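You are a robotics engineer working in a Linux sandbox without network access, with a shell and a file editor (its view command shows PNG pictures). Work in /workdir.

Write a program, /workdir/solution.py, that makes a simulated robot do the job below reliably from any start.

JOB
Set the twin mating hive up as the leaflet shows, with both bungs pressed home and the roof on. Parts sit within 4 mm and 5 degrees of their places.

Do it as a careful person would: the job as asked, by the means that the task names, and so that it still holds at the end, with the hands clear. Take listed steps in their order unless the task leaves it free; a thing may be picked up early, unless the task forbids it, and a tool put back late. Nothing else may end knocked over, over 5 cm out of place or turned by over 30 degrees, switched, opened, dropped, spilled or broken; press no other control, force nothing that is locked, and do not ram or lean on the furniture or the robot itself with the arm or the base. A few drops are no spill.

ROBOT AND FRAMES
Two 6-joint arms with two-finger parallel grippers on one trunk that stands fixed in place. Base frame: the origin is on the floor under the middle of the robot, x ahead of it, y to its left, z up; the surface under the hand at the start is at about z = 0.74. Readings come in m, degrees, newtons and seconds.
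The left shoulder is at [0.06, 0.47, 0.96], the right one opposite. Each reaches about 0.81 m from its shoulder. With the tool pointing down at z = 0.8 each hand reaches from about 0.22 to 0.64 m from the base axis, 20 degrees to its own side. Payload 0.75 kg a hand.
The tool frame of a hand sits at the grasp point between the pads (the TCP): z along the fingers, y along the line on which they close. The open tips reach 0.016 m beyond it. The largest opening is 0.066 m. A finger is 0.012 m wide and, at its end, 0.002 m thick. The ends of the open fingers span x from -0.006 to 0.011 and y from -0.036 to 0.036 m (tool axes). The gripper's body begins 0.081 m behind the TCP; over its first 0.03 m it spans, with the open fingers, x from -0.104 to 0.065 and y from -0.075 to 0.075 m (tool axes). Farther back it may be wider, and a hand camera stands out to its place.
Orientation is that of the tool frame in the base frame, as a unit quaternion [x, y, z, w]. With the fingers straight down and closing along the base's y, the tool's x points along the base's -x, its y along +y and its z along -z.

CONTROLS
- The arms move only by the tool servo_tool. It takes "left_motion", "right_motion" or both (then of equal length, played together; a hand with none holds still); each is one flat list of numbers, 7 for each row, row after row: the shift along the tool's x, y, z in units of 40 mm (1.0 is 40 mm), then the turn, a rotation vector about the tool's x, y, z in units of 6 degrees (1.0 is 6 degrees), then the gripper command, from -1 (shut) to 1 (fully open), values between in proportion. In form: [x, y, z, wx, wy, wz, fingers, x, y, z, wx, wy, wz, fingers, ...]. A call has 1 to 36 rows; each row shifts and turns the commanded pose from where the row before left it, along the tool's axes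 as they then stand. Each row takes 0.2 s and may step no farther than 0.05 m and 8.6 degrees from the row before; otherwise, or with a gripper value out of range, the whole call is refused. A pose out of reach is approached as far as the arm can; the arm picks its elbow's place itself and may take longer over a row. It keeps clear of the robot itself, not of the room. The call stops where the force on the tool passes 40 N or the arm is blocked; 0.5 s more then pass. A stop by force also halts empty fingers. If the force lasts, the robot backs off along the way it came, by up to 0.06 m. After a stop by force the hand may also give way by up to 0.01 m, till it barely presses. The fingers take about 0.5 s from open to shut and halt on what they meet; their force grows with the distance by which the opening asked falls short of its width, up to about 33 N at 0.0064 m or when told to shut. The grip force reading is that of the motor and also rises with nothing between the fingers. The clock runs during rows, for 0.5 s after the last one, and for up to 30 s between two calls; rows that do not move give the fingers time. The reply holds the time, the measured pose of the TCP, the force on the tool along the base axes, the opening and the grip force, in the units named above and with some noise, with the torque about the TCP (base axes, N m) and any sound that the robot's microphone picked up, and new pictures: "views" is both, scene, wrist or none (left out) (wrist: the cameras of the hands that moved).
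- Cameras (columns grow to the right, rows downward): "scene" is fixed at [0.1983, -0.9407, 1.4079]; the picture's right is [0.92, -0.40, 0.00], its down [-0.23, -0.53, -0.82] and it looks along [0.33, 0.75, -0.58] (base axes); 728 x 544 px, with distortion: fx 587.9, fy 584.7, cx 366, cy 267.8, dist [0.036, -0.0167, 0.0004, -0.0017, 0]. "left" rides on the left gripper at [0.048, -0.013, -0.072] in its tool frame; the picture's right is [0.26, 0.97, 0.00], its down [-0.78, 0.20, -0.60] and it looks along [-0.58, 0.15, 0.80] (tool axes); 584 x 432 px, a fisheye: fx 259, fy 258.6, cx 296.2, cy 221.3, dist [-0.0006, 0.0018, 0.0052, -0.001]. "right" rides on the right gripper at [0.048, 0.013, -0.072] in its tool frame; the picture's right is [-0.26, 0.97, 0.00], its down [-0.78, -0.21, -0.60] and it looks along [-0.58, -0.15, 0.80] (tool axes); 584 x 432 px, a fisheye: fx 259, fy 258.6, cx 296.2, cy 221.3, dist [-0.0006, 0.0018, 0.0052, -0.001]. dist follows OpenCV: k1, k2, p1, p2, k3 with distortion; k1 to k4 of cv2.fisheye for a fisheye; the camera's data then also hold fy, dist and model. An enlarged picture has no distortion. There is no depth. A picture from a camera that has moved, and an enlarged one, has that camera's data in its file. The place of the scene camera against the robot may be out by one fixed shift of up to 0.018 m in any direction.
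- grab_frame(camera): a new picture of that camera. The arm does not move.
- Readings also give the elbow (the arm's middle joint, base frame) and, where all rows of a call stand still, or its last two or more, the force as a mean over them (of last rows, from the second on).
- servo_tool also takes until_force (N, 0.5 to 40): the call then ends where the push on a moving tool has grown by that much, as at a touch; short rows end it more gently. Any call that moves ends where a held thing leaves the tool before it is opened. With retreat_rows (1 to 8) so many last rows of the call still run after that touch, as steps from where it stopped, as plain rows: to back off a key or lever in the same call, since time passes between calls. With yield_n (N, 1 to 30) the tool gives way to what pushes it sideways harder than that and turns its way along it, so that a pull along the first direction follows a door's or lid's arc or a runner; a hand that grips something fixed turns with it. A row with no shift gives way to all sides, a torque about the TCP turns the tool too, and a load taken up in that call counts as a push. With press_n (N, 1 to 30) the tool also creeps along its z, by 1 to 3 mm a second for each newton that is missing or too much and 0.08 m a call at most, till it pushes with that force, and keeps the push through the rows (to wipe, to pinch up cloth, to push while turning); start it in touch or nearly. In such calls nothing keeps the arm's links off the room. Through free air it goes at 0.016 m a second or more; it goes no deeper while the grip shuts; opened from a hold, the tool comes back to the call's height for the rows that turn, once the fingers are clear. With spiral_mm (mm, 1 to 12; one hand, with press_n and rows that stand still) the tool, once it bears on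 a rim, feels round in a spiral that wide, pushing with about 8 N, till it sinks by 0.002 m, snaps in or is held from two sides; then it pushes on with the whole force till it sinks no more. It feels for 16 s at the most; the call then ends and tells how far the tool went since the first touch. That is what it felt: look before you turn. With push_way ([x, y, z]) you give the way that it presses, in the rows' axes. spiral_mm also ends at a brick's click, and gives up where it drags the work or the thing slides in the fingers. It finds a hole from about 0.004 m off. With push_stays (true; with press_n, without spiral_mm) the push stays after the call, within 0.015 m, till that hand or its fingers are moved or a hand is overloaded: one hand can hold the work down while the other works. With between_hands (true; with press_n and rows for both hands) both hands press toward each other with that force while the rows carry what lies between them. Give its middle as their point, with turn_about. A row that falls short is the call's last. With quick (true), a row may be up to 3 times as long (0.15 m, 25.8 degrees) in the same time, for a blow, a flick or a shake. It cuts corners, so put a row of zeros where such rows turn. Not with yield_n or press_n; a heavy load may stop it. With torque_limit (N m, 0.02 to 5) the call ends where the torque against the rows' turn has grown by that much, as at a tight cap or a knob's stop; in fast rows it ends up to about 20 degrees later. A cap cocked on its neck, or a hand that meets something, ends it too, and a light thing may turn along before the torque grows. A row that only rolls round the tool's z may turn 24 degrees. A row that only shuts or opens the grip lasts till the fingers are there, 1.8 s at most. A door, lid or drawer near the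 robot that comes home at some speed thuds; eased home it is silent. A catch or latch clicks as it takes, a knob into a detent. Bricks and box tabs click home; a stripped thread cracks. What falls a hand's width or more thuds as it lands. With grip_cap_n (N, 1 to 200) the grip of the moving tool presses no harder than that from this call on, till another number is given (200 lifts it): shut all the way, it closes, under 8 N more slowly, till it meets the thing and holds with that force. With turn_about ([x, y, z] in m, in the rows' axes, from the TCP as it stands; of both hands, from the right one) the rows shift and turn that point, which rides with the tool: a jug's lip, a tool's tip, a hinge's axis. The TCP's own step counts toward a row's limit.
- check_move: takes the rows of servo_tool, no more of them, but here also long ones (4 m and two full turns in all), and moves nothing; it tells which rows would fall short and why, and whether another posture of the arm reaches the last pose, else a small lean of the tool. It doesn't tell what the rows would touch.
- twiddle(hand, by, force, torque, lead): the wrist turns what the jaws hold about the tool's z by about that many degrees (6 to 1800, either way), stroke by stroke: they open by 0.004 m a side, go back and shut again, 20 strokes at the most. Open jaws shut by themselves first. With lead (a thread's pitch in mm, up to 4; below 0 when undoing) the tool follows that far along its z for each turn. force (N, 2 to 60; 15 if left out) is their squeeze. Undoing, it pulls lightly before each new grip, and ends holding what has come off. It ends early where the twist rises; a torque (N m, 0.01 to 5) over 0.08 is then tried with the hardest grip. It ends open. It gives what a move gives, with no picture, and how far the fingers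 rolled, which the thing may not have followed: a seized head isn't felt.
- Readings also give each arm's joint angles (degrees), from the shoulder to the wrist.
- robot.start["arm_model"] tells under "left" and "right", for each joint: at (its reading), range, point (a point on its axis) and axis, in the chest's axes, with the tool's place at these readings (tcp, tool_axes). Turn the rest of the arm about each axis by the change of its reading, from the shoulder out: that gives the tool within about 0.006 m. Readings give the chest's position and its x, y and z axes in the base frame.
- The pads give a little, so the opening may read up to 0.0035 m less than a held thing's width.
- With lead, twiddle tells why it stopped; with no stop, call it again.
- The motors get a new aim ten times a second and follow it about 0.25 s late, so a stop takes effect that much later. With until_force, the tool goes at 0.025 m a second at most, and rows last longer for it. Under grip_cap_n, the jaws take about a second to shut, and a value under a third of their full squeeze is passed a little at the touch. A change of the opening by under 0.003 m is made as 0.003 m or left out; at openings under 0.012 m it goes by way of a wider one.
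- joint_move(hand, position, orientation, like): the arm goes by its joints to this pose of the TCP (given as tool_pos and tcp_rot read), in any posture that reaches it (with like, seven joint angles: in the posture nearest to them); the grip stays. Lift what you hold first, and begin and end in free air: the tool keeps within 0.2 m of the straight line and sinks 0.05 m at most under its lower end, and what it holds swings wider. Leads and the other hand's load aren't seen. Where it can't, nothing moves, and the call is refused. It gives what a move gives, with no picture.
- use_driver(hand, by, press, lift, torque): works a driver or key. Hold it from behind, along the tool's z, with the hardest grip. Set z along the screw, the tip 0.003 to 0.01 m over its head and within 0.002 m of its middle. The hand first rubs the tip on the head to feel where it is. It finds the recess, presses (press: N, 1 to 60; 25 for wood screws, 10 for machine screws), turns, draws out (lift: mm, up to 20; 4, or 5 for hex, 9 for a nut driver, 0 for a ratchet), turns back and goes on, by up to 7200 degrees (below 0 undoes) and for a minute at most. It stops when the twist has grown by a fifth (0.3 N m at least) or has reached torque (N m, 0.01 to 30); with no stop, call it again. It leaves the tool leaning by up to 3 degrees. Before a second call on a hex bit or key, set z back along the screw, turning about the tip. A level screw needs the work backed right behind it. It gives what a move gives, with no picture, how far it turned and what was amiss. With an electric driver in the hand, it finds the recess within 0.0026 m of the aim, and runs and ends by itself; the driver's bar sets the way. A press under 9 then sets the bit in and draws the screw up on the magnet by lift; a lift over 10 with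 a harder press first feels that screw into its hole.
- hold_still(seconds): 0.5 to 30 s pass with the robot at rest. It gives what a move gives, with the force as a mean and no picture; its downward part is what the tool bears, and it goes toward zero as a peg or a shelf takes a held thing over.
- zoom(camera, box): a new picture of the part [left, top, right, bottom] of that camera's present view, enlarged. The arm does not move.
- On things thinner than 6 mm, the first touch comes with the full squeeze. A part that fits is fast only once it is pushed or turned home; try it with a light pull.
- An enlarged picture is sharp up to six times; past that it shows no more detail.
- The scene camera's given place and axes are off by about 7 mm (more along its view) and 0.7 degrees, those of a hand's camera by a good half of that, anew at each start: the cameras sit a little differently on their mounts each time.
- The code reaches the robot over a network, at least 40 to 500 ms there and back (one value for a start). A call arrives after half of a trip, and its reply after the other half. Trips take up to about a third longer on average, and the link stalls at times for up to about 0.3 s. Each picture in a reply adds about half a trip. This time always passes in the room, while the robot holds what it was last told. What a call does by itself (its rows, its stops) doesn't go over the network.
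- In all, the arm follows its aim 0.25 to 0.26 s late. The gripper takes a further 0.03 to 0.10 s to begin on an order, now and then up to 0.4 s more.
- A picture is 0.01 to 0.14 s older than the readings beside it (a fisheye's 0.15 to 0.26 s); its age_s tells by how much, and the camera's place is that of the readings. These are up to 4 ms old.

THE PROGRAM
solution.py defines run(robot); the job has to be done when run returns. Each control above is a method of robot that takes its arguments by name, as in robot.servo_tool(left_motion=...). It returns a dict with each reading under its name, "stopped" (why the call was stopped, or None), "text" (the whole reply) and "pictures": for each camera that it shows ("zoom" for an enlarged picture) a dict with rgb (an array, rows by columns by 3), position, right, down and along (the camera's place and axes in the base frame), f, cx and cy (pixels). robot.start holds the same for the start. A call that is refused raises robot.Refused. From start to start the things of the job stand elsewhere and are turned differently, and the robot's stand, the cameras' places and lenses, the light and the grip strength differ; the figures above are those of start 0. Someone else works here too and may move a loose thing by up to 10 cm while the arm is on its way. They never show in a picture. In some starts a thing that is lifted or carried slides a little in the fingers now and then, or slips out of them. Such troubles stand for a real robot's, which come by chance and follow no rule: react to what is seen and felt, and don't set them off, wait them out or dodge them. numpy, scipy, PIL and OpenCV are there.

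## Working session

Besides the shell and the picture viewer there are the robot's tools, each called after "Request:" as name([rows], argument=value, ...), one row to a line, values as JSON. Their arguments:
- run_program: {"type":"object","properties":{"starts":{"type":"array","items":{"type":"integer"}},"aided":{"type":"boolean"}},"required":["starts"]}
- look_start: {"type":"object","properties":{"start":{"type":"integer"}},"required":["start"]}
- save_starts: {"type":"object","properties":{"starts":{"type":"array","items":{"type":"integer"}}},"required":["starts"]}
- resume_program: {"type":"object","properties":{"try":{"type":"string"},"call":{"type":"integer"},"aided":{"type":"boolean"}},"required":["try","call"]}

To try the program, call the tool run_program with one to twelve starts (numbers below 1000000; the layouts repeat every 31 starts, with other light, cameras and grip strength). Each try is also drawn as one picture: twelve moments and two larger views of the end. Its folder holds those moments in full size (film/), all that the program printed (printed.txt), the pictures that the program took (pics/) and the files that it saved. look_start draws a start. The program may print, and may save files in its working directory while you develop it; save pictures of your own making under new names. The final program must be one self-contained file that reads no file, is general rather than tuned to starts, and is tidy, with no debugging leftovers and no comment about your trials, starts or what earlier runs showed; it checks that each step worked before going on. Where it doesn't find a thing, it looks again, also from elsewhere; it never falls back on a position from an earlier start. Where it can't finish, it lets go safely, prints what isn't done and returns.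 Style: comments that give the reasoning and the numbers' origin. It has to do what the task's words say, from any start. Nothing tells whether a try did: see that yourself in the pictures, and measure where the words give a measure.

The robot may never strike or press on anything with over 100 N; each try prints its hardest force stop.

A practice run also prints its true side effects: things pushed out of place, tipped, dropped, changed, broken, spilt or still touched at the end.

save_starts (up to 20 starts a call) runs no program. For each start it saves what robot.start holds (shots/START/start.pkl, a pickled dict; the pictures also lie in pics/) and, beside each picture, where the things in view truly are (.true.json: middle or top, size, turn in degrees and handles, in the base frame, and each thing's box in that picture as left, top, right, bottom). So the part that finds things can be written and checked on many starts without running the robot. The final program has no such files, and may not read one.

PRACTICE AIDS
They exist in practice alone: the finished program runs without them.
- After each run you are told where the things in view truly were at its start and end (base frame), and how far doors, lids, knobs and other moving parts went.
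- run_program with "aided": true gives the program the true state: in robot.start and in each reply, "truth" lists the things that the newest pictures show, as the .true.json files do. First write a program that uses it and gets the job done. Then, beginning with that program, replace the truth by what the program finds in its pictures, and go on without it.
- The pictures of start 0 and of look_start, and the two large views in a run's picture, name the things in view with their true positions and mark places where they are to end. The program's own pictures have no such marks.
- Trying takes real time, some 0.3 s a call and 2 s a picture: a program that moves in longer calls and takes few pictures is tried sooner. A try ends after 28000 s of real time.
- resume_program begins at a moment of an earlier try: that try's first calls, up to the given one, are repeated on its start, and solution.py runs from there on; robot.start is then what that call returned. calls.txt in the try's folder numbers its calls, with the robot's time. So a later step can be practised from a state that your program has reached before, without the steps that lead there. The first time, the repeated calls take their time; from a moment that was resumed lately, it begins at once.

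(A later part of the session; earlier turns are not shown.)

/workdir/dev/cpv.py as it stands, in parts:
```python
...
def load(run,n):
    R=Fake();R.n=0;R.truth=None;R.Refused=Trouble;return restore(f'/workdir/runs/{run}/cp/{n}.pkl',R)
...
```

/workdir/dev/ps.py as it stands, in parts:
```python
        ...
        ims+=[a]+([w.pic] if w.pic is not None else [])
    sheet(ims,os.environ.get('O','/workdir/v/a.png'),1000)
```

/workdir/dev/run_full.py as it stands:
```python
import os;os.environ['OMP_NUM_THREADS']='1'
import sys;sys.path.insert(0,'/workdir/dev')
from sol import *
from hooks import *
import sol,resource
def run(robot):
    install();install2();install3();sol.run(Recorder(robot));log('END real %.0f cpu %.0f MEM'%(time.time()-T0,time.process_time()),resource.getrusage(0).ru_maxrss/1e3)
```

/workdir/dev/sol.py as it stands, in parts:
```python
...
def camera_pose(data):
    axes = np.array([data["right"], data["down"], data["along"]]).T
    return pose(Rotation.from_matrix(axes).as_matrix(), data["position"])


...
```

Request:
run_program(starts=[48,50,62,63,64,65])

```text
start 48: the program ran to its end; ended at 1346 s after 669 calls; force stops 0; side effects: none; picture: runs/035_start48/film.png
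truly, at the start (base frame, m): twin mating hive middle [0.551, 0.014, 0.797], turned -93.0 degrees; divider middle [0.355, 0.352, 0.8], turned 0.0 degrees; mini frame middle [0.53, 0.357, 0.799], turned 0.0 degrees; mini frame middle [0.53, 0.309, 0.799], turned 0.0 degrees; mini frame middle [0.53, 0.261, 0.799], turned 0.0 degrees; mini frame middle [0.53, 0.213, 0.799], turned 0.0 degrees; mini feeder middle [0.339, 0.244, 0.78], turned -47.0 degrees; queen guard slide middle [0.32, -0.238, 0.752], turned -87.0 degrees; inner cover middle [0.374, 0.084, 0.752], turned 2.0 degrees; mini feeder middle [0.479, 0.49, 0.78], turned -135.0 degrees; queen guard slide middle [0.429, -0.193, 0.744], turned -21.0 degrees; inner cover middle [0.335, -0.091, 0.752], turned 6.0 degrees; mating hive roof middle [0.549, -0.376, 0.775], turned 3.0 degrees; cork bung middle [0.617, -0.18, 0.749], turned -151.0 degrees; cork bung middle [0.328, -0.334, 0.749], turned -50.0 degrees
truly, at the end (base frame, m): twin mating hive middle [0.371, 0.01, 0.797], turned -107.0 degrees; divider middle [0.38, 0.007, 0.802], turned 163.0 degrees; mini frame middle [0.397, 0.064, 0.804], turned 163.0 degrees; mini frame middle [0.363, -0.048, 0.804], turned -17.0 degrees; mini frame middle [0.388, 0.031, 0.804], turned 163.0 degrees; mini frame middle [0.373, -0.016, 0.804], turned -17.0 degrees; mini feeder middle [0.352, -0.084, 0.809], turned -17.0 degrees; queen guard slide middle [0.317, 0.089, 0.777], turned -107.0 degrees; inner cover middle [0.362, -0.052, 0.862], turned 73.0 degrees; mini feeder middle [0.407, 0.099, 0.809], turned 163.0 degrees; queen guard slide middle [0.282, -0.026, 0.777], turned -107.0 degrees; inner cover middle [0.398, 0.067, 0.862], turned 73.0 degrees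; mating hive roof middle [0.381, 0.006, 0.875], turned 74.0 degrees; cork bung middle [0.362, -0.052, 0.865], turned 127.0 degrees; comb section middle [0.319, 1.022, 0.794], turned -89.0 degrees; comb section middle [0.401, 1.022, 0.794], turned -90.0 degrees

start 50: the program ran to its end; ended at 1566 s after 690 calls; force stops 0; side effects: none; picture: runs/035_start50/film.png
truly, at the start (base frame, m): twin mating hive middle [0.651, -0.155, 0.797], turned -104.0 degrees; divider middle [0.405, 0.202, 0.8], turned 0.0 degrees; mini frame middle [0.58, 0.207, 0.799], turned 0.0 degrees; mini frame middle [0.58, 0.159, 0.799], turned 0.0 degrees; mini frame middle [0.58, 0.111, 0.799], turned 0.0 degrees; mini frame middle [0.58, 0.063, 0.799], turned 0.0 degrees; mini feeder middle [0.346, 0.108, 0.78], turned -56.0 degrees; queen guard slide middle [0.31, -0.36, 0.747], turned 150.0 degrees; inner cover middle [0.414, -0.041, 0.752], turned 96.0 degrees; mini feeder middle [0.409, 0.337, 0.78], turned -72.0 degrees; queen guard slide middle [0.324, -0.406, 0.744], turned 24.0 degrees; inner cover middle [0.395, -0.211, 0.752], turned 7.0 degrees; mating hive roof middle [0.522, -0.6, 0.775], turned -180.0 degrees; cork bung middle [0.476, -0.328, 0.749], turned 118.0 degrees; cork bung middle [0.663, -0.392, 0.749], turned 149.0 degrees; comb section middle [0.369, 0.872, 0.794], turned -89.0 degrees
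truly, at the end (base frame, m): twin mating hive middle [0.449, -0.076, 0.797], turned 3.0 degrees; divider middle [0.448, -0.067, 0.802], turned -87.0 degrees; mini feeder middle [0.544, -0.061, 0.809], turned -87.0 degrees; mini feeder middle [0.353, -0.071, 0.809], turned -87.0 degrees; mating hive roof middle [0.449, -0.066, 0.875], turned 3.0 degrees

start 62: the program ran to its end; ended at 1522 s after 675 calls; force stops 0; side effects: none; picture: runs/035_start62/film.png
truly, at the start (base frame, m): twin mating hive middle [0.577, -0.148, 0.797], turned -179.0 degrees; divider middle [0.355, 0.252, 0.8], turned 0.0 degrees; mini frame middle [0.53, 0.257, 0.799], turned 0.0 degrees; mini frame middle [0.53, 0.209, 0.799], turned 0.0 degrees; mini frame middle [0.53, 0.161, 0.799], turned 0.0 degrees; mini frame middle [0.53, 0.113, 0.799], turned 0.0 degrees; mini feeder middle [0.525, 0.022, 0.78], turned -8.0 degrees; queen guard slide middle [0.279, -0.362, 0.744], turned -120.0 degrees; inner cover middle [0.343, 0.035, 0.752], turned 10.0 degrees; mini feeder middle [0.373, 0.373, 0.78], turned -30.0 degrees; queen guard slide middle [0.375, -0.311, 0.758], turned 58.0 degrees; inner cover middle [0.324, -0.194, 0.752], turned 1.0 degrees; mating hive roof middle [0.436, -0.508, 0.775], turned 10.0 degrees; cork bung middle [0.563, -0.297, 0.749], turned -156.0 degrees; cork bung middle [0.64, -0.279, 0.749], turned -169.0 degrees
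truly, at the end (base frame, m): twin mating hive middle [0.394, -0.002, 0.797], turned 166.0 degrees; divider middle [0.392, -0.012, 0.802], turned 76.0 degrees; mini frame middle [0.416, -0.017, 0.804], turned -104.0 degrees; mini frame middle [0.369, -0.005, 0.804], turned -104.0 degrees; mini frame middle [0.449, -0.026, 0.804], turned -104.0 degrees; mini frame middle [0.335, 0.003, 0.804], turned -104.0 degrees; mini feeder middle [0.484, -0.036, 0.809], turned -104.0 degrees; inner cover middle [0.331, 0.005, 0.862], turned -15.0 degrees; mini feeder middle [0.299, 0.014, 0.809], turned 76.0 degrees; queen guard slide middle [0.355, 0.085, 0.777], turned 166.0 degrees; inner cover middle [0.452, -0.028, 0.862], turned -14.0 degrees; mating hive roof middle [0.392, -0.011, 0.875], turned 166.0 degrees; comb section middle [0.319, 0.922, 0.794], turned -89.0 degrees; comb section middle [0.401, 0.922, 0.794], turned -90.0 degrees; comb section middle [0.483, 0.922, 0.794], turned -88.0 degrees

start 63: the program ran to its end; ended at 1901 s after 847 calls; force stops 0; side effects: none; picture: runs/035_start63/film.png
truly, at the start (base frame, m): twin mating hive middle [0.493, -0.088, 0.797], turned -90.0 degrees; divider middle [0.355, 0.252, 0.8], turned 0.0 degrees; mini frame middle [0.53, 0.257, 0.799], turned 0.0 degrees; mini frame middle [0.53, 0.209, 0.799], turned 0.0 degrees; mini frame middle [0.53, 0.161, 0.799], turned 0.0 degrees; mini frame middle [0.53, 0.113, 0.799], turned 0.0 degrees; mini feeder middle [0.456, 0.392, 0.78], turned -158.0 degrees; queen guard slide middle [0.519, -0.266, 0.744], turned -12.0 degrees; inner cover middle [0.308, -0.001, 0.752], turned 174.0 degrees; mini feeder middle [0.342, 0.178, 0.78],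 turned -32.0 degrees; queen guard slide middle [0.571, -0.315, 0.744], turned 144.0 degrees; inner cover middle [0.332, -0.182, 0.752], turned 0.0 degrees; mating hive roof middle [0.417, -0.534, 0.775], turned -82.0 degrees; cork bung middle [0.415, -0.334, 0.749], turned -167.0 degrees
truly, at the end (base frame, m): twin mating hive middle [0.389, -0.067, 0.797], turned -120.0 degrees; divider middle [0.398, -0.072, 0.802], turned 150.0 degrees; mini frame middle [0.386, -0.092, 0.804], turned -30.0 degrees; mini frame middle [0.41, -0.051, 0.804], turned -30.0 degrees; mini frame middle [0.369, -0.123, 0.804], turned -30.0 degrees; mini frame middle [0.426, -0.02, 0.804], turned -29.0 degrees; mini feeder middle [0.444, 0.011, 0.809], turned 150.0 degrees; queen guard slide middle [0.295, -0.083, 0.777], turned -120.0 degrees; inner cover middle [0.428, -0.019, 0.862], turned -120.0 degrees; mini feeder middle [0.35, -0.155, 0.809], turned -30.0 degrees; queen guard slide middle [0.354, 0.021, 0.777], turned -120.0 degrees; inner cover middle [0.367, -0.127, 0.862], turned -120.0 degrees; mating hive roof middle [0.399, -0.071, 0.875], turned 61.0 degrees; cork bung middle [0.367, -0.127, 0.865], turned 122.0 degrees; comb section middle [0.319, 0.922, 0.794], turned -89.0 degrees; comb section middle [0.401, 0.922, 0.794], turned -90.0 degrees

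start 64: the program ran to its end; ended at 1508 s after 738 calls; force stops 0; side effects: none; picture: runs/035_start64/film.png
truly, at the start (base frame, m): twin mating hive middle [0.574, -0.093, 0.797], turned -95.0 degrees; divider middle [0.405, 0.252, 0.8], turned 0.0 degrees; mini frame middle [0.58, 0.257, 0.799], turned 0.0 degrees; mini frame middle [0.58, 0.209, 0.799], turned 0.0 degrees; mini frame middle [0.58, 0.161, 0.799], turned 0.0 degrees; mini frame middle [0.58, 0.113, 0.799], turned 0.0 degrees; mini feeder middle [0.576, 0.356, 0.78], turned 37.0 degrees; queen guard slide middle [0.521, -0.337, 0.744], turned 55.0 degrees; inner cover middle [0.38, 0.01, 0.752], turned -19.0 degrees; mini feeder middle [0.393, 0.156, 0.78], turned 13.0 degrees; queen guard slide middle [0.657, -0.372, 0.744], turned -180.0 degrees; inner cover middle [0.399, -0.174, 0.752], turned 1.0 degrees; mating hive roof middle [0.565, -0.525, 0.775], turned -171.0 degrees; cork bung middle [0.368, -0.393, 0.749], turned 82.0 degrees; cork bung middle [0.599, -0.284, 0.749], turned 83.0 degrees
truly, at the end (base frame, m): twin mating hive middle [0.388, -0.002, 0.797], turned -92.0 degrees; divider middle [0.399, -0.002, 0.802], turned -2.0 degrees; mini frame middle [0.396, -0.06, 0.804], turned -2.0 degrees; mini frame middle [0.401, 0.058, 0.804], turned -2.0 degrees; mini frame middle [0.398, 0.023, 0.804], turned -2.0 degrees; mini frame middle [0.397, -0.026, 0.804], turned -2.0 degrees; mini feeder middle [0.401, 0.094, 0.809], turned -2.0 degrees; queen guard slide middle [0.312, -0.059, 0.777], turned -92.0 degrees; inner cover middle [0.396, -0.064, 0.862], turned 88.0 degrees; mini feeder middle [0.395, -0.097, 0.809], turned 178.0 degrees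; queen guard slide middle [0.316, 0.06, 0.777], turned -92.0 degrees; inner cover middle [0.399, 0.059, 0.862], turned -92.0 degrees; mating hive roof middle [0.399, 0.0, 0.875], turned -92.0 degrees; cork bung middle [0.396, -0.064, 0.865], turned -38.0 degrees; comb section middle [0.369, 0.922, 0.794], turned -89.0 degrees; comb section middle [0.451, 0.922, 0.794], turned -90.0 degrees

start 65: the program ran to its end; ended at 1544 s after 692 calls; force stops 0; side effects: none; picture: runs/035_start65/film.png
truly, at the start (base frame, m): twin mating hive middle [0.621, 0.052, 0.797], turned -76.0 degrees; divider middle [0.405, 0.402, 0.8], turned 0.0 degrees; mini frame middle [0.58, 0.407, 0.799], turned 0.0 degrees; mini frame middle [0.58, 0.359, 0.799], turned 0.0 degrees; mini frame middle [0.58, 0.311, 0.799], turned 0.0 degrees; mini frame middle [0.58, 0.263, 0.799], turned 0.0 degrees; mini feeder middle [0.307, 0.375, 0.78], turned -92.0 degrees; queen guard slide middle [0.318, -0.178, 0.744], turned 11.0 degrees; inner cover middle [0.371, 0.184, 0.752], turned 15.0 degrees; mini feeder middle [0.489, 0.517, 0.78], turned -107.0 degrees; queen guard slide middle [0.374, -0.236, 0.744], turned 152.0 degrees; inner cover middle [0.375, -0.013, 0.752], turned 1.0 degrees; mating hive roof middle [0.596, -0.373, 0.775], turned 121.0 degrees; cork bung middle [0.339, -0.288, 0.749], turned 46.0 degrees; cork bung middle [0.717, -0.167, 0.749], turned 29.0 degrees
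truly, at the end (base frame, m): twin mating hive middle [0.396, 0.083, 0.797], turned -88.0 degrees; divider middle [0.406, 0.083, 0.802], turned -178.0 degrees; mini frame middle [0.406, 0.107, 0.804], turned -178.0 degrees; mini frame middle [0.407, 0.06, 0.804], turned -178.0 degrees; mini frame middle [0.404, 0.142, 0.804], turned 2.0 degrees; mini frame middle [0.408, 0.024, 0.804], turned 2.0 degrees; mini feeder middle [0.41, -0.013, 0.809], turned -177.0 degrees; queen guard slide middle [0.319, 0.14, 0.777], turned -88.0 degrees; inner cover middle [0.408, 0.021, 0.862], turned -88.0 degrees; mini feeder middle [0.402, 0.179, 0.809], turned 2.0 degrees; queen guard slide middle [0.323, 0.02, 0.777], turned -88.0 degrees; inner cover middle [0.403, 0.146, 0.862], turned 92.0 degrees; mating hive roof middle [0.405, 0.081, 0.875], turned -88.0 degrees
```

```bash
cd /workdir; for s in 48 50 62 63 64 65; do echo "$s: $(wc -c < runs/035_start$s/printed.txt) bytes printed; $(ls runs/035_start$s/pics | wc -l) pics"; done; ls runs/035_start50/pics | tail -8; tail -5 runs/035_start50/calls.txt; df -h /workdir | tail -1; du -sh runs
```

```text
48: 0 bytes printed; 496 pics
50: 0 bytes printed; 498 pics
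62: 0 bytes printed; 504 pics
63: 0 bytes printed; 610 pics
64: 0 bytes printed; 532 pics
65: 0 bytes printed; 522 pics
739_zoom.json
739_zoom.png
743_zoom.json
743_zoom.png
744_zoom.json
744_zoom.png
747_zoom.json
747_zoom.png
686 1552.8 s zoom
687 1553.2 s zoom
688 1561.8 s servo_tool
689 1565.3 s servo_tool
690 1565.5 s zoom
/dev/vda        252G   16G   66G  20% /
15G	runs
```

View /workdir/runs/035_start50/film.png

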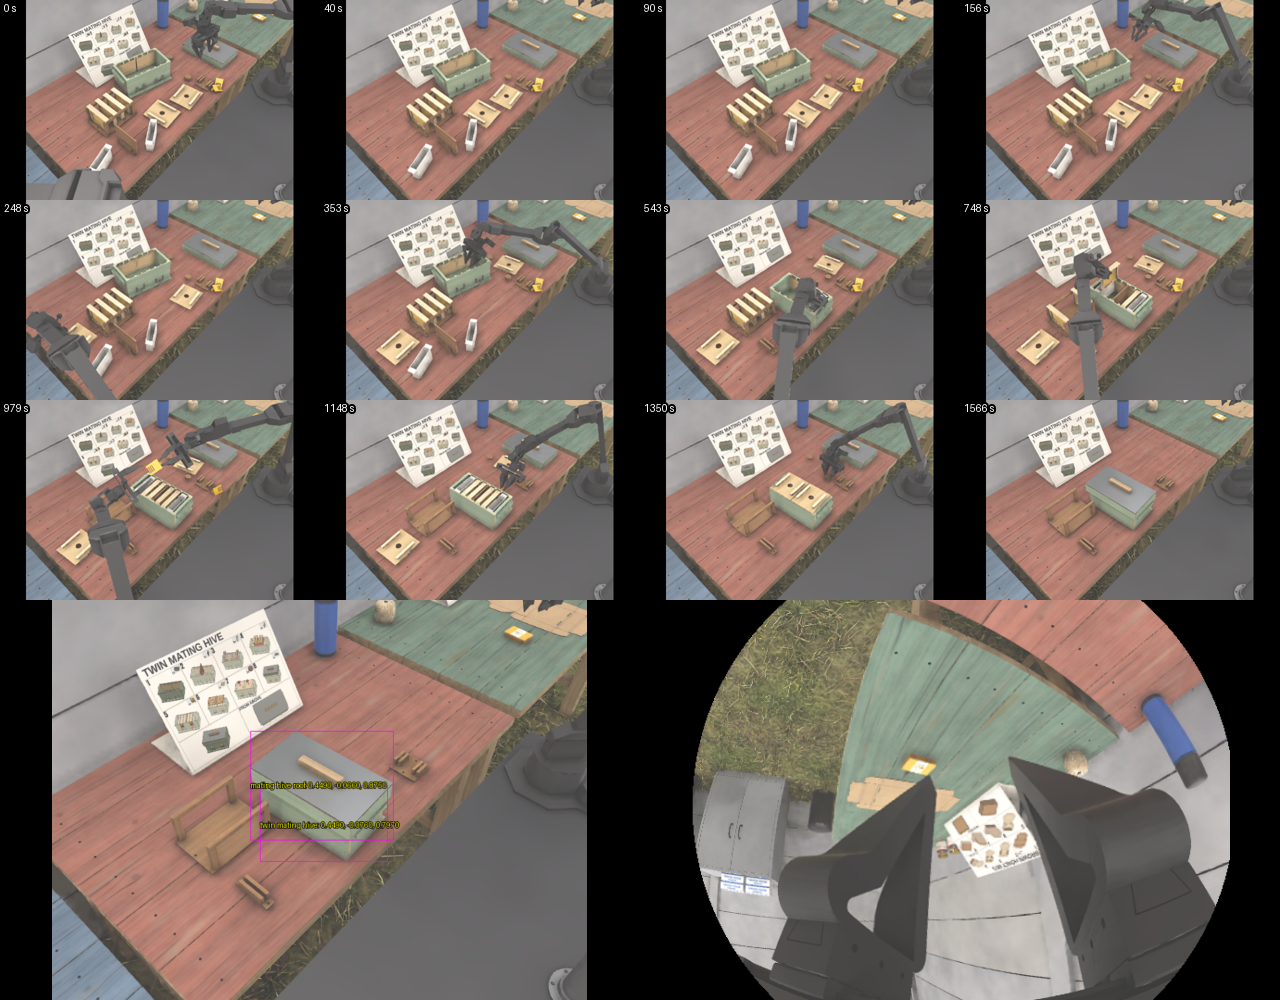

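```bash
cd /workdir && cat runs/035_start50/pics/747_zoom.json | head -c 500; echo; cat > dev/proof.py <<'E'
"""proof.py RUN... : without logs: last hand pictures that show yellow (slides), and the last scene picture before the roof -> v/a.png"""
import sys,glob,json,cv2,numpy as np
rows=[]
for run in sys.argv[1:]:
    fs=sorted(glob.glob(f'/workdir/runs/{run}/pics/*_zoom.png'),key=lambda f:int(f.split('/')[-1].split('_')[0]))
    info=[]
    for f in fs:
        j=json.load(open(f[:-3]+'json'));im=cv2.imread(f);hand=im.shape[0]==im.shape[1] or j['position'][2]<1.25
        t=np.log(im.astype(np.float32)+1);y=((t[...,1]+t[...,2])/2-t[...,0]>.75)&(t[...,2]-t[...,1]<.35)&(im[...,2]>110)
        info.append((f,hand,y,j))
    # a check = a hand picture followed by an enlarged scene picture and then a wide scene picture
    wide=lambda i:not info[i][1] and info[i][3]['f']<900
    checks=[i for i in range(len(info)-3) if info[i][1] and not info[i+1][1] and not wide(i+1) and not info[i+2][1] and (wide(i+2) or wide(i+3))]
    ims=[]
    for i in [i for i in checks if info[i][2].sum()>600][-int(__import__('os').environ.get('N',3)):]:
        f,_,y,j=info[i];im=cv2.imread(f);n,lab,st,cen=cv2.connectedComponentsWithStats(cv2.dilate(y.astype(np.uint8),np.ones((9,9))))
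        c=cen[1+np.argmax(st[1:,4])];r=120;x,yy=np.clip(c,r,np.array(im.shape[1::-1])-r).astype(int)
        im=cv2.resize(im[yy-r:yy+r,x-r:x+r],(300,300),interpolation=cv2.INTER_CUBIC);cv2.putText(im,run[4:]+' '+f.split('/')[-1][:3],(4,14),0,.5,(255,255,255),1);ims.append(im)
    # the audit before the roof: the last enlarged scene picture that is followed by a wide one
    a=[i for i in range(len(info)-1) if not info[i][1] and not wide(i) and wide(i+1)][-1]
    im=cv2.imread(info[a][0]);ims.append(cv2.resize(im,(im.shape[1]*300//im.shape[0],300)))
    rows.append(np.hstack(ims))
W=max(r.shape[1] for r in rows)
cv2.imwrite('/workdir/v/a.png',np.clip(np.vstack([np.pad(r,((0,0),(0,W-r.shape[1]),(0,0))) for r in rows])*1.2,0,255).astype(np.uint8))
E
python dev/proof.py 035_start50 035_start62 035_start65
```

```text
{"position": [-0.1143, 0.5722, 1.7754], "right": [-0.7503, -0.6611, 0.0], "down": [-0.4925, 0.5589, -0.6671], "along": [0.441, -0.5005, -0.745], "f": 2038.2, "cx": 347.9, "cy": 255.1, "age_s": 0.075}
```

View /workdir/v/a.png

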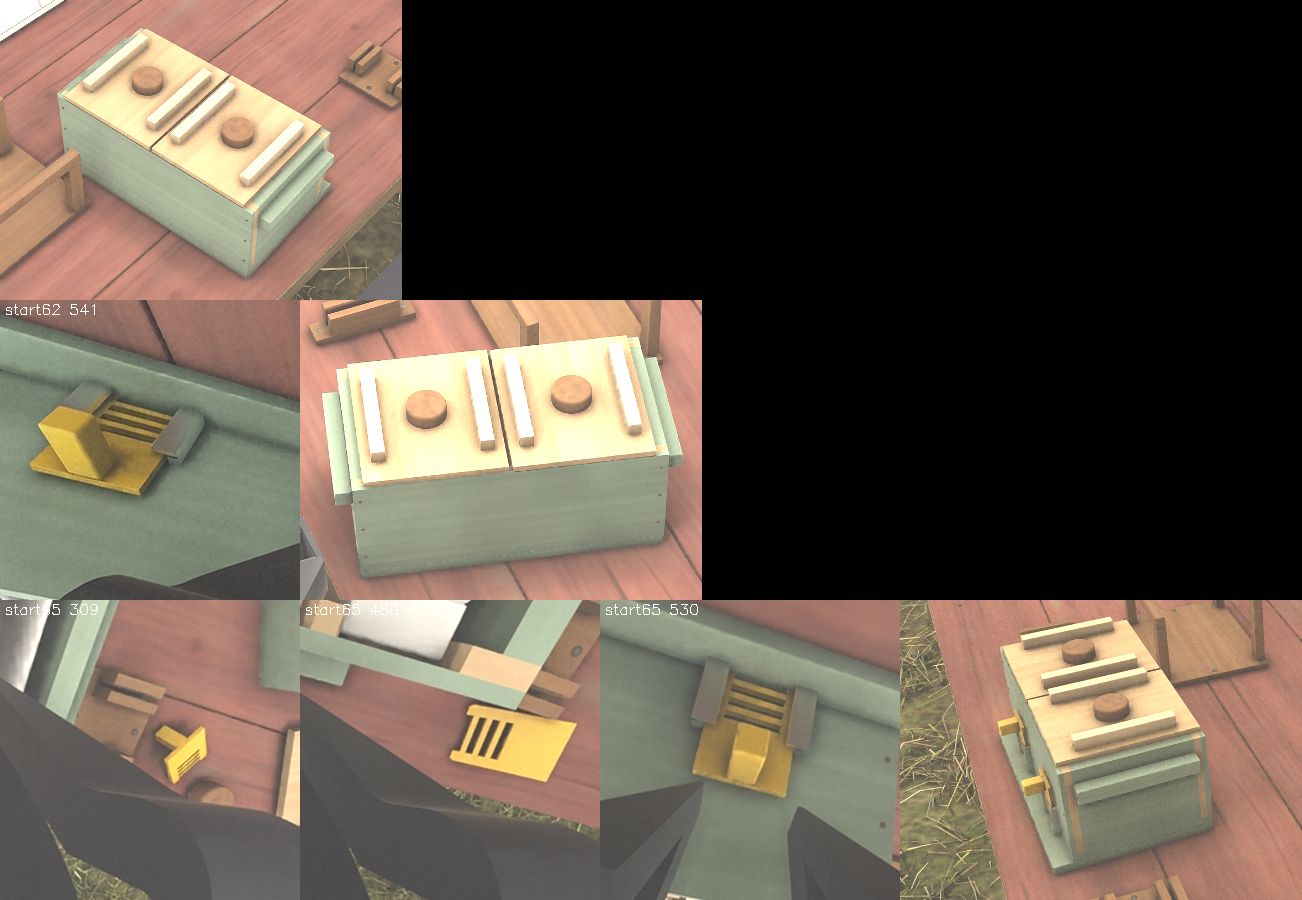

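```bash
cd /workdir && sed -i 's/>.75)&(t\[...,2\]-t\[...,1\]<.35)&(im\[...,2\]>110)/>.55)\&(t[...,2]-t[...,1]<.35)\&(im[...,2]>50)/' dev/proof.py && N=4 python dev/proof.py 035_start50 035_start62
```

```text
(no output)
```

View /workdir/v/a.png

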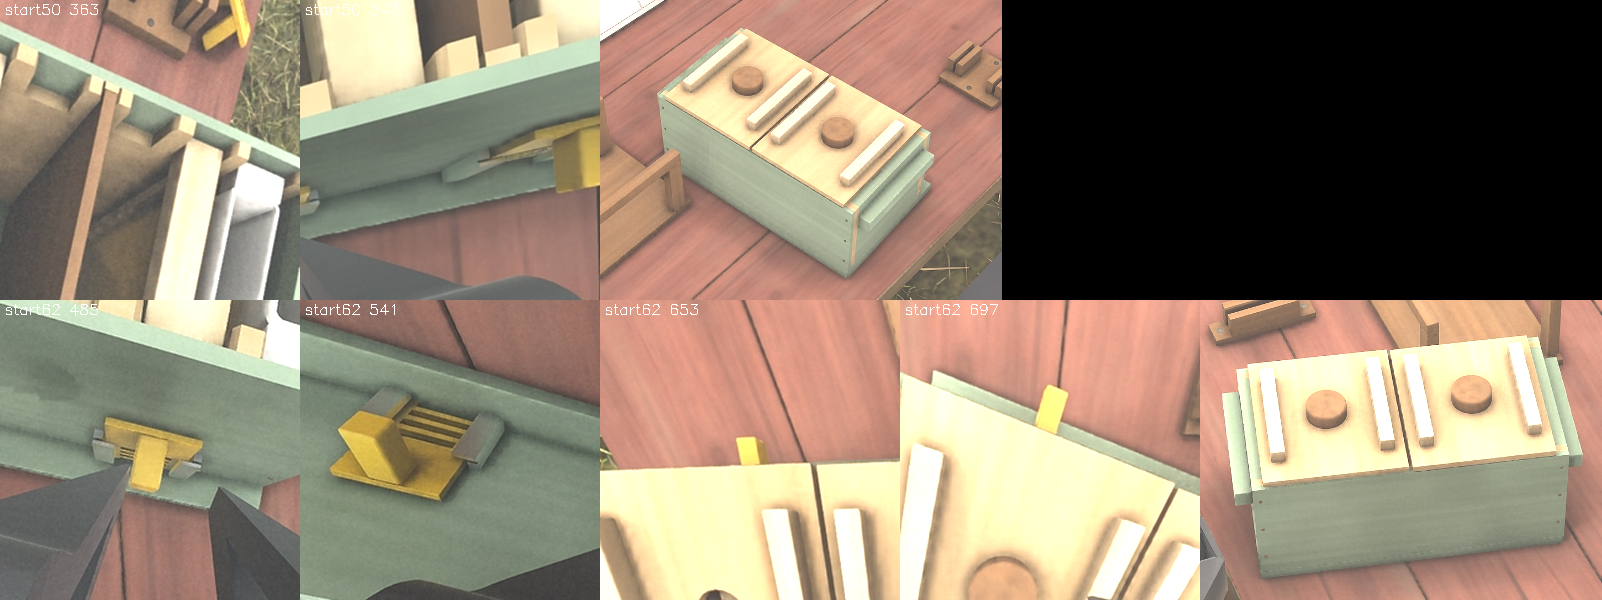

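```bash
cd /workdir && python - <<'E'
import glob,cv2,json,numpy as np
fs=sorted(glob.glob('runs/035_start50/pics/*_zoom.png'),key=lambda f:int(f.split('/')[-1].split('_')[0]))
ims=[]
for f in fs:
    n=int(f.split('/')[-1].split('_')[0]);im=cv2.imread(f)
    if 490<=n<=550 and im.shape[0]==im.shape[1]:
        im=cv2.resize(im,(290,290),interpolation=cv2.INTER_AREA);cv2.putText(im,str(n),(4,14),0,.5,(255,255,255),1);ims.append(im)
ims=ims[:5]+ims[-5:]
ims+=[ims[0]*0]*(-len(ims)%5)
cv2.imwrite('v/a.png',np.vstack([np.hstack(ims[i:i+5]) for i in range(0,len(ims),5)]))
E
```

```text
(no output)
```

View /workdir/v/a.png

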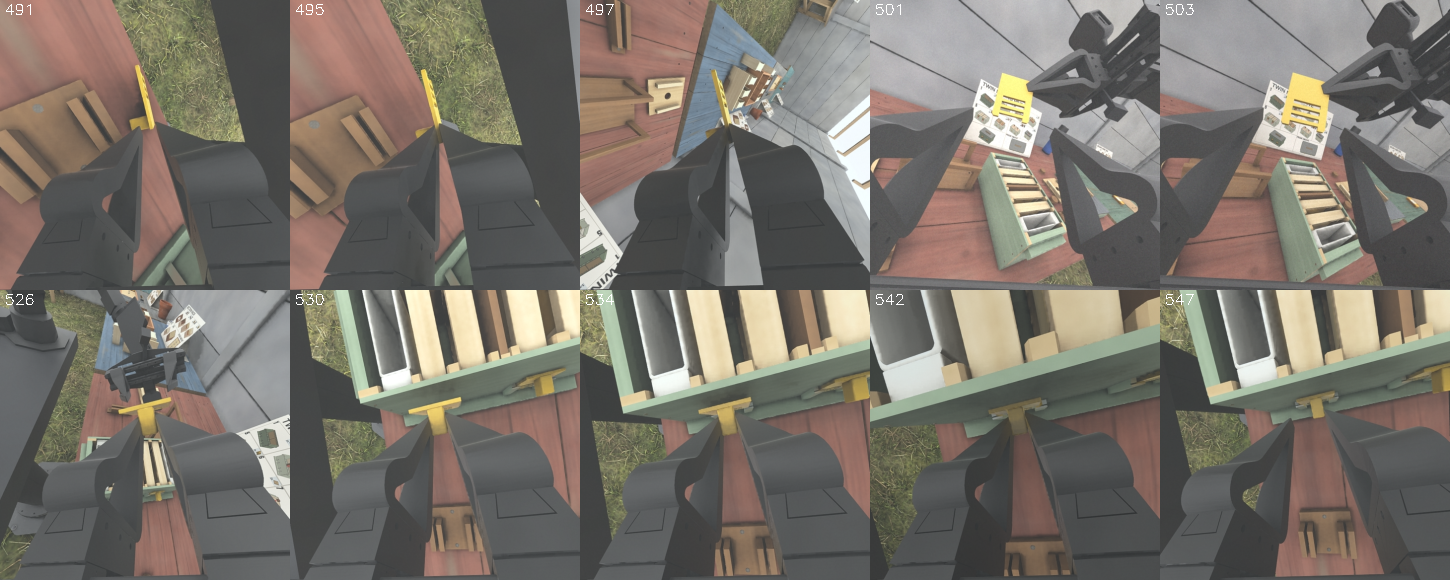

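```bash
cd /workdir && cp solution.py bak/final_035.py && cp dev/run_full.py solution.py
```

```text
(no output)
```

Request:
run_program(starts=[1027,1028,1029,1030,1031,1032])

```text
start 1027: the program ran to its end; ended at 1788 s after 780 calls; force stops 1, the hardest at 40 N; side effects: none; picture: runs/036_start1027/film.png
truly, at the start (base frame, m): twin mating hive middle [0.564, 0.088, 0.797], turned -107.0 degrees; divider middle [0.355, 0.452, 0.8], turned 0.0 degrees; mini frame middle [0.53, 0.457, 0.799], turned 0.0 degrees; mini frame middle [0.53, 0.409, 0.799], turned 0.0 degrees; mini frame middle [0.53, 0.361, 0.799], turned 0.0 degrees; mini frame middle [0.53, 0.313, 0.799], turned 0.0 degrees; mini feeder middle [0.32, 0.322, 0.78], turned 2.0 degrees; queen guard slide middle [0.299, -0.22, 0.744], turned -148.0 degrees; inner cover middle [0.345, 0.205, 0.752], turned 4.0 degrees; mini feeder middle [0.355, 0.384, 0.78], turned -178.0 degrees; queen guard slide middle [0.349, -0.105, 0.775], turned -90.0 degrees; inner cover middle [0.32, 0.013, 0.752], turned 4.0 degrees; mating hive roof middle [0.494, -0.297, 0.775], turned 10.0 degrees; cork bung middle [0.424, -0.131, 0.749], turned -110.0 degrees; cork bung middle [0.586, -0.119, 0.749], turned 116.0 degrees
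truly, at the end (base frame, m): twin mating hive middle [0.39, 0.076, 0.797], turned 0.0 degrees; divider middle [0.39, 0.086, 0.802], turned 90.0 degrees; mini frame middle [0.331, 0.086, 0.804], turned -90.0 degrees; mini frame middle [0.448, 0.086, 0.804], turned 90.0 degrees; mini frame middle [0.413, 0.087, 0.804], turned 90.0 degrees; mini frame middle [0.365, 0.086, 0.804], turned 90.0 degrees; mini feeder middle [0.293, 0.086, 0.809], turned -90.0 degrees; queen guard slide middle [0.329, 0.002, 0.777], turned 0.0 degrees; inner cover middle [0.451, 0.085, 0.862], turned 0.0 degrees; mini feeder middle [0.486, 0.087, 0.809], turned 90.0 degrees; queen guard slide middle [0.45, 0.002, 0.777], turned 0.0 degrees; inner cover middle [0.327, 0.086, 0.862], turned 0.0 degrees; mating hive roof middle [0.389, 0.084, 0.875], turned 0.0 degrees; cork bung middle [0.327, 0.086, 0.865], turned 165.0 degrees

start 1028: the program ran to its end; ended at 1466 s after 573 calls; force stops 3, the hardest at 50 N; side effects: none; picture: runs/036_start1028/film.png
truly, at the start (base frame, m): twin mating hive middle [0.55, 0.007, 0.797], turned -90.0 degrees; divider middle [0.405, 0.352, 0.8], turned 0.0 degrees; mini frame middle [0.58, 0.357, 0.799], turned 0.0 degrees; mini frame middle [0.58, 0.309, 0.799], turned 0.0 degrees; mini frame middle [0.58, 0.261, 0.799], turned 0.0 degrees; mini frame middle [0.58, 0.213, 0.799], turned 0.0 degrees; mini feeder middle [0.296, 0.273, 0.78], turned -89.0 degrees; queen guard slide middle [0.341, -0.289, 0.744], turned -170.0 degrees; inner cover middle [0.36, 0.114, 0.752], turned -1.0 degrees; mini feeder middle [0.485, 0.494, 0.78], turned 152.0 degrees; queen guard slide middle [0.706, -0.117, 0.744], turned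 -23.0 degrees; inner cover middle [0.375, -0.052, 0.752], turned -4.0 degrees; mating hive roof middle [0.462, -0.411, 0.775], turned -1.0 degrees; cork bung middle [0.304, -0.175, 0.749], turned -13.0 degrees; cork bung middle [0.485, -0.194, 0.749], turned -157.0 degrees
truly, at the end (base frame, m): twin mating hive middle [0.431, 0.06, 0.797], turned -2.0 degrees; divider middle [0.432, 0.069, 0.802], turned 88.0 degrees; mini frame middle [0.565, 0.28, 0.758], turned -84.0 degrees; mini frame middle [0.408, 0.072, 0.804], turned -92.0 degrees; mini frame middle [0.373, 0.072, 0.804], turned -93.0 degrees; mini frame middle [0.49, 0.068, 0.804], turned -92.0 degrees; mini feeder middle [0.527, 0.066, 0.809], turned 88.0 degrees; queen guard slide middle [0.341, -0.289, 0.744], turned -170.0 degrees; inner cover middle [0.68, 0.503, 0.752], turned -100.0 degrees; mini feeder middle [0.335, 0.073, 0.809], turned 88.0 degrees; queen guard slide middle [0.706, -0.117, 0.744], turned -23.0 degrees; inner cover middle [0.73, -0.47, 0.752], turned -27.0 degrees; mating hive roof middle [0.462, -0.411, 0.775], turned -1.0 degrees; cork bung middle [0.304, -0.175, 0.749], turned -13.0 degrees; cork bung middle [0.485, -0.194, 0.749], turned -157.0 degrees; comb section middle [0.369, 1.022, 0.794], turned -89.0 degrees
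Not done: the left arm stopped: stopped in row 5 (left hand): the force on the tool passed its limit at 49 N (the readings are from after the stop); the commanded pose is now the measured one.  Still to be set: frame, slide, cover, bung, roof.

start 1029: the program ran to its end; ended at 1525 s after 621 calls; force stops 0; side effects: none; picture: runs/036_start1029/film.png
truly, at the start (base frame, m): twin mating hive middle [0.498, 0.001, 0.797], turned -91.0 degrees; divider middle [0.355, 0.352, 0.8], turned 0.0 degrees; mini frame middle [0.53, 0.357, 0.799], turned 0.0 degrees; mini frame middle [0.53, 0.309, 0.799], turned 0.0 degrees; mini frame middle [0.53, 0.261, 0.799], turned 0.0 degrees; mini frame middle [0.53, 0.213, 0.799], turned 0.0 degrees; mini feeder middle [0.373, 0.219, 0.78], turned 3.0 degrees; queen guard slide middle [0.328, -0.213, 0.76], turned -33.0 degrees; inner cover middle [0.31, 0.092, 0.752], turned 9.0 degrees; mini feeder middle [0.299, 0.305, 0.78], turned -12.0 degrees; queen guard slide middle [0.43, -0.179, 0.744], turned -36.0 degrees; inner cover middle [0.332, -0.082, 0.752], turned 0.0 degrees; mating hive roof middle [0.533, -0.401, 0.775], turned 157.0 degrees; cork bung middle [0.591, -0.214, 0.749], turned -111.0 degrees; cork bung middle [0.532, -0.202, 0.749], turned 4.0 degrees
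truly, at the end (base frame, m): twin mating hive middle [0.498, 0.001, 0.797], turned -91.0 degrees; divider middle [0.508, 0.0, 0.802], turned 179.0 degrees; mini frame middle [0.507, -0.058, 0.804], turned -1.0 degrees; mini frame middle [0.507, -0.022, 0.804], turned -1.0 degrees; mini frame middle [0.509, 0.024, 0.804], turned -1.0 degrees; mini frame middle [0.51, 0.06, 0.804], turned -1.0 degrees; mini feeder middle [0.509, 0.097, 0.809], turned -1.0 degrees; queen guard slide middle [0.425, 0.062, 0.777], turned -91.0 degrees; inner cover middle [0.506, -0.062, 0.862], turned -91.0 degrees; mini feeder middle [0.505, -0.096, 0.809], turned 179.0 degrees; queen guard slide middle [0.422, -0.057, 0.777], turned -91.0 degrees; inner cover middle [0.51, 0.064, 0.862], turned 89.0 degrees; mating hive roof middle [0.508, 0.001, 0.875], turned -92.0 degrees; comb section middle [0.319, 1.022, 0.794], turned -89.0 degrees; comb section middle [0.401, 1.022, 0.794], turned -90.0 degrees
truly, parts that move: brown honey box left front ear turns from 90 (shut) to 0 (open) degrees: -0 at the start, -0 to -0 on the way, -0 at the end

start 1030: the program ran to its end; ended at 1780 s after 707 calls; force stops 0; side effects: none; picture: runs/036_start1030/film.png
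truly, at the start (base frame, m): twin mating hive middle [0.56, -0.05, 0.797], turned -90.0 degrees; divider middle [0.405, 0.302, 0.8], turned 0.0 degrees; mini frame middle [0.58, 0.307, 0.799], turned 0.0 degrees; mini frame middle [0.58, 0.259, 0.799], turned 0.0 degrees; mini frame middle [0.58, 0.211, 0.799], turned 0.0 degrees; mini frame middle [0.58, 0.163, 0.799], turned 0.0 degrees; mini feeder middle [0.523, 0.407, 0.78], turned -12.0 degrees; queen guard slide middle [0.298, -0.18, 0.752], turned 147.0 degrees; inner cover middle [0.383, 0.074, 0.752], turned 16.0 degrees; mini feeder middle [0.347, 0.41, 0.78], turned -14.0 degrees; queen guard slide middle [0.706, -0.206, 0.744], turned 22.0 degrees; inner cover middle [0.388, -0.108, 0.752], turned -9.0 degrees; mating hive roof middle [0.46, -0.442, 0.775], turned -144.0 degrees; cork bung middle [0.607, -0.242, 0.749], turned -60.0 degrees; cork bung middle [0.684, -0.367, 0.749], turned -35.0 degrees
truly, at the end (base frame, m): twin mating hive middle [0.422, 0.064, 0.797], turned -6.0 degrees; divider middle [0.424, 0.074, 0.802], turned 84.0 degrees; mini frame middle [0.399, 0.076, 0.804], turned 84.0 degrees; mini frame middle [0.482, 0.067, 0.804], turned -96.0 degrees; mini frame middle [0.365, 0.08, 0.804], turned -96.0 degrees; mini frame middle [0.447, 0.071, 0.804], turned -96.0 degrees; mini feeder middle [0.329, 0.084, 0.809], turned 84.0 degrees; queen guard slide middle [0.474, -0.016, 0.777], turned -6.0 degrees; inner cover middle [0.485, 0.067, 0.862], turned -6.0 degrees; mini feeder middle [0.518, 0.063, 0.809], turned 84.0 degrees; queen guard slide middle [0.355, -0.003, 0.777], turned -6.0 degrees; inner cover middle [0.361, 0.08, 0.862], turned -6.0 degrees; mating hive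 roof middle [0.424, 0.072, 0.875], turned -6.0 degrees; cut comb pack middle [0.48, -1.06, 0.75], turned -6.0 degrees; comb section middle [0.369, 0.972, 0.794], turned -89.0 degrees; comb section middle [0.451, 0.972, 0.794], turned -90.0 degrees

start 1031: the program ran to its end; ended at 2600 s after 954 calls; force stops 0; side effects: mh guard1 on the floor; picture: runs/036_start1031/film.png
truly, at the start (base frame, m): twin mating hive middle [0.505, 0.013, 0.797], turned -89.0 degrees; divider middle [0.355, 0.352, 0.8], turned 0.0 degrees; mini frame middle [0.53, 0.357, 0.799], turned 0.0 degrees; mini frame middle [0.53, 0.309, 0.799], turned 0.0 degrees; mini frame middle [0.53, 0.261, 0.799], turned 0.0 degrees; mini frame middle [0.53, 0.213, 0.799], turned 0.0 degrees; mini feeder middle [0.377, 0.255, 0.78], turned 135.0 degrees; queen guard slide middle [0.446, -0.254, 0.744], turned 53.0 degrees; inner cover middle [0.328, 0.08, 0.752], turned 2.0 degrees; mini feeder middle [0.483, 0.439, 0.78], turned -38.0 degrees; queen guard slide middle [0.633, -0.123, 0.744], turned 12.0 degrees; inner cover middle [0.31, -0.09, 0.752], turned 5.0 degrees; mating hive roof middle [0.402, -0.425, 0.775], turned 171.0 degrees; cork bung middle [0.454, -0.194, 0.749], turned 180.0 degrees; cork bung middle [0.713, -0.228, 0.749], turned -7.0 degrees
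truly, at the end (base frame, m): twin mating hive middle [0.363, 0.013, 0.797], turned -103.0 degrees; divider middle [0.373, 0.01, 0.802], turned 167.0 degrees; mini frame middle [0.367, -0.013, 0.804], turned 167.0 degrees; mini frame middle [0.377, 0.034, 0.804], turned -13.0 degrees; mini frame middle [0.359, -0.047, 0.804], turned -13.0 degrees; mini frame middle [0.385, 0.069, 0.804], turned -13.0 degrees; mini feeder middle [0.351, -0.082, 0.809], turned -13.0 degrees; queen guard slide middle [0.304, 0.088, 0.777], turned -103.0 degrees; inner cover middle [0.311, 0.521, 0.752], turned -1.0 degrees; mini feeder middle [0.394, 0.103, 0.809], turned 167.0 degrees; inner cover middle [0.683, -0.457, 0.752], turned -73.0 degrees; mating hive roof middle [0.402, -0.425, 0.775], turned 171.0 degrees; cork bung middle [0.454, -0.194, 0.749], turned 180.0 degrees; cork bung middle [0.713, -0.228, 0.749], turned -7.0 degrees; comb section middle [0.319, 1.022, 0.794], turned -89.0 degrees; comb section middle [0.401, 1.022, 0.794], turned -90.0 degrees
Not done: the slide 2 is nowhere to be seen.  Still to be set: slide, cover, bung, roof.

start 1032: the program ran to its end; ended at 1616 s after 676 calls; force stops 0; side effects: none; picture: runs/036_start1032/film.png
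truly, at the start (base frame, m): twin mating hive middle [0.611, 0.045, 0.797], turned 85.0 degrees; divider middle [0.405, 0.402, 0.8], turned 0.0 degrees; mini frame middle [0.58, 0.407, 0.799], turned 0.0 degrees; mini frame middle [0.58, 0.359, 0.799], turned 0.0 degrees; mini frame middle [0.58, 0.311, 0.799], turned 0.0 degrees; mini frame middle [0.58, 0.263, 0.799], turned 0.0 degrees; mini feeder middle [0.425, 0.247, 0.78], turned -8.0 degrees; queen guard slide middle [0.32, -0.183, 0.752], turned -139.0 degrees; inner cover middle [0.399, 0.134, 0.752], turned -2.0 degrees; mini feeder middle [0.372, 0.33, 0.78], turned 3.0 degrees; queen guard slide middle [0.489, -0.155, 0.744], turned 81.0 degrees; inner cover middle [0.382, -0.032, 0.752], turned 0.0 degrees; mating hive roof middle [0.524, -0.372, 0.775], turned -105.0 degrees; cork bung middle [0.356, -0.261, 0.749], turned 91.0 degrees; cork bung middle [0.692, -0.171, 0.749], turned -25.0 degrees
truly, at the end (base frame, m): twin mating hive middle [0.46, 0.068, 0.797], turned -152.0 degrees; divider middle [0.465, 0.059, 0.802], turned 118.0 degrees; mini frame middle [0.412, 0.033, 0.804], turned -62.0 degrees; mini frame middle [0.443, 0.049, 0.804], turned -62.0 degrees; mini frame middle [0.486, 0.072, 0.804], turned -62.0 degrees; mini frame middle [0.515, 0.088, 0.804], turned -62.0 degrees; mini feeder middle [0.548, 0.105, 0.809], turned -62.0 degrees; queen guard slide middle [0.372, 0.106, 0.777], turned -152.0 degrees; inner cover middle [0.52, 0.089, 0.862], turned -152.0 degrees; mini feeder middle [0.38, 0.016, 0.809], turned -62.0 degrees; queen guard slide middle [0.477, 0.162, 0.777], turned -152.0 degrees; inner cover middle [0.41, 0.03, 0.862], turned 28.0 degrees; mating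 hive roof middle [0.464, 0.059, 0.875], turned -152.0 degrees; cork bung middle [0.41, 0.03, 0.865], turned 163.0 degrees
```

```bash
cd /workdir; for s in 1027 1028 1029 1030 1031 1032; do dev/hl 036_start$s | cut -c1-2600; echo; done
```

```text
036_start1027 ?bung1 ?slide1 ?bung2 #51L:cover2 putdown [#66 L arm row 7 (L): force on tool passed its limi] putdown #79L:cover1 [#82 divider is not where it was] seek ?divider ?divider ?divider ?divider ?divider #125L:cover1 putdown #146L:hive haul #186L:divider set ~ OK. #218L:feeder2 [#221 cover 2 is not where it was] seek ?cover2 #235L:feeder1 set ~ OK. #261L:feeder2 set OK. #288L:frame1 set OK. #314L:frame2 set OK. #341L:frame3 set OK. #370L:frame4 set ~ OK. #398R:slide2 set ~ ~ OK. #433R:slide1 pass #444L:slide1 set [#458 L arm finds no free way] set [#461 L arm finds no free way] set [#464 L arm finds no free way] pass #469R:slide1 pass #485L:slide1 set [#498 L arm finds no free way] set [#501 L arm finds no free way] set [#504 L arm finds no free way] pass #509R:slide1 pass #526L:slide1 set ~ ~ ~ ~ OK. #577L:cover2 set OK. #606L:cover1 set OK. #636R:bung2 set ~ OK. touch <snap> OK. #687R:bung1 set ~ OK. touch <snap> OK. #747R:roof set OK. END real 2797 cpu 267 MEM 367.756

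036_start1028 ?feeder2 ?slide1 ?bung1 ?slide2 #60L:cover1 [#69 L arm row 6 (L): held thing L tool; commanded ] seek ?cover1 #84L:cover1 putdown #108R:cover2 putdown #133L:hive haul #166L:divider set OK. #197L:feeder2 set ~ OK. #227L:feeder1 set ~ ~ [#280 feeder 1 does not go in] putdown #297L:feeder1 set ~ OK. #335L:frame1 set OK. #364L:frame2 set OK. #396L:frame4 set [#408 L arm row 11 (L): held thing L tool; commande] seek ?frame4 ?frame4 ?frame4 #432L:frame3 set OK. drawout [#457 no hand can get at frame 4] drawout [#462 no hand can get at frame 4] drawout [#467 no hand can get at frame 4] drawout [#471 no hand can get at frame 4] drawout [#475 no hand can get at frame 4] drawout [#478 no hand can get at frame 4] drawout [#481 no hand can get at frame 4] drawout [#484 no hand can get at frame 4] drawout [#487 no hand can get at frame 4] drawout touch ~ ?frame4 #509L:frame4 [#516 L arm row 8 (L): force on tool passed its lim] #521L:frame4 [#532 L arm row 12 (L): held thing L tool; commande] seek ?frame4 ?frame4 #551L:frame4 [#561 L arm row 5 (L): force on tool passed its lim] putdown END real 2009 cpu 369 MEM 452.652

036_start1029 ?slide1 ?slide2 ?bung1 #53L:divider set ~ OK. #91L:feeder2 set OK. #121L:feeder1 putdown #141L:feeder1 pass #155R:feeder1 set OK. #187L:frame1 set ~ OK. #221L:frame2 set OK. #250L:frame3 set ~ OK. #280L:frame4 set OK. #310R:slide2 pass #323L:slide2 set ~ OK. #359R:slide1 pass [#369 R arm finds no free way] pass #374L:slide1 set OK. #421L:cover1 set OK. #455R:cover2 set ~ OK. #485R:bung2 set OK. touch <snap> OK. #526R:bung1 set ~ OK. touch <snap> OK. #577R:roof set OK. END real 2104 cpu 160 MEM 361.912

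036_start1030 ?slide1 ?slide2 ?bung1 #46R:cover2 putdown #67L:cover1 putdown #86L:hive haul #119L:divider set OK. #156L:feeder1 set OK. #183L:feeder2 set ~ OK. #211L:frame3 set ~ ~ OK. #239L:frame2 set OK. #268L:frame1 set OK. #298L:frame4 set OK. #327R:slide1 set ~ ~ OK. drawout touch ~ ?slide2 #379R:slide2 pass #391L:slide2 pass #409R:slide2 set ~ ~ ~ ~ OK. #516L:cover1 set OK. #543R:cover2 set OK. #569R:bung1 set OK. touch <snap> OK. #611R:bung2 set OK. touch <snap> OK. #663R:roof pass #674L:roof set OK. END real 2699 cpu 186 MEM 361.756

036_start1031 ?feeder2 ?slide1 ?slide2 ?bung1 #51R:cover2 putdown #72L:cover1 putdown #93L:hive haul #126L:divider set OK. #158L:feeder2 set ~ OK. #187L:feeder1 set OK. #217L:frame4 set OK. #242L:frame3 set OK. #267L:frame2 set OK. #294L:frame1 set OK. #321R:slide1 pass #334L:slide1 set ~ ~ OK. drawout touch ~ ?slide2 drawout touch ~ ?slide2 #413R:slide2 pass #425L:slide2 set ~ ~ [#478 slide 2 is not where it was] seek ?slide2 drawout touch ~ ?slide2 drawout touch ~ ?slide2 drawout touch ~ ?slide2 drawout touch ~ <thud, thud> seek [#598 slide 2 is nowhere to be seen] seek [#639 slide 2 is nowhere to be seen] seek [#678 slide 2 is nowhere to be seen] seek [#719 slide 2 is nowhere to be seen] seek [#756 slide 2 is nowhere to be seen] seek [#792 slide 2 is nowhere to be seen] seek [#832 slide 2 is nowhere to be seen] seek [#869 slide 2 is nowhere to be seen] seek [#912 slide 2 is nowhere to be seen] seek [#949 slide 2 is nowhere to be seen] END real 3977 cpu 524 MEM 604.56

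036_start1032 ?slide1 ?slide2 #44L:cover2 putdown #66L:cover1 putdown #87L:hive haul #129L:divider set OK. #165L:feeder2 set OK. #195L:feeder1 set OK. #221L:frame4 set OK. #248L:frame1 set OK. #275L:frame2 set OK. #301L:frame3 set ~ OK. #335R:slide1 pass #348L:slide1 set OK. #388R:slide2 pass #400L:slide2 set ~ ~ ~ ~ OK. #477L:cover2 set OK. #504L:cover1 set ~ OK. #534R:bung1 set OK. touch <snap> OK. #587R:bung2 set ~ OK. touch <snap> OK. #645R:roof set ~ OK. END real 2239 cpu 167 MEM 356.76
```

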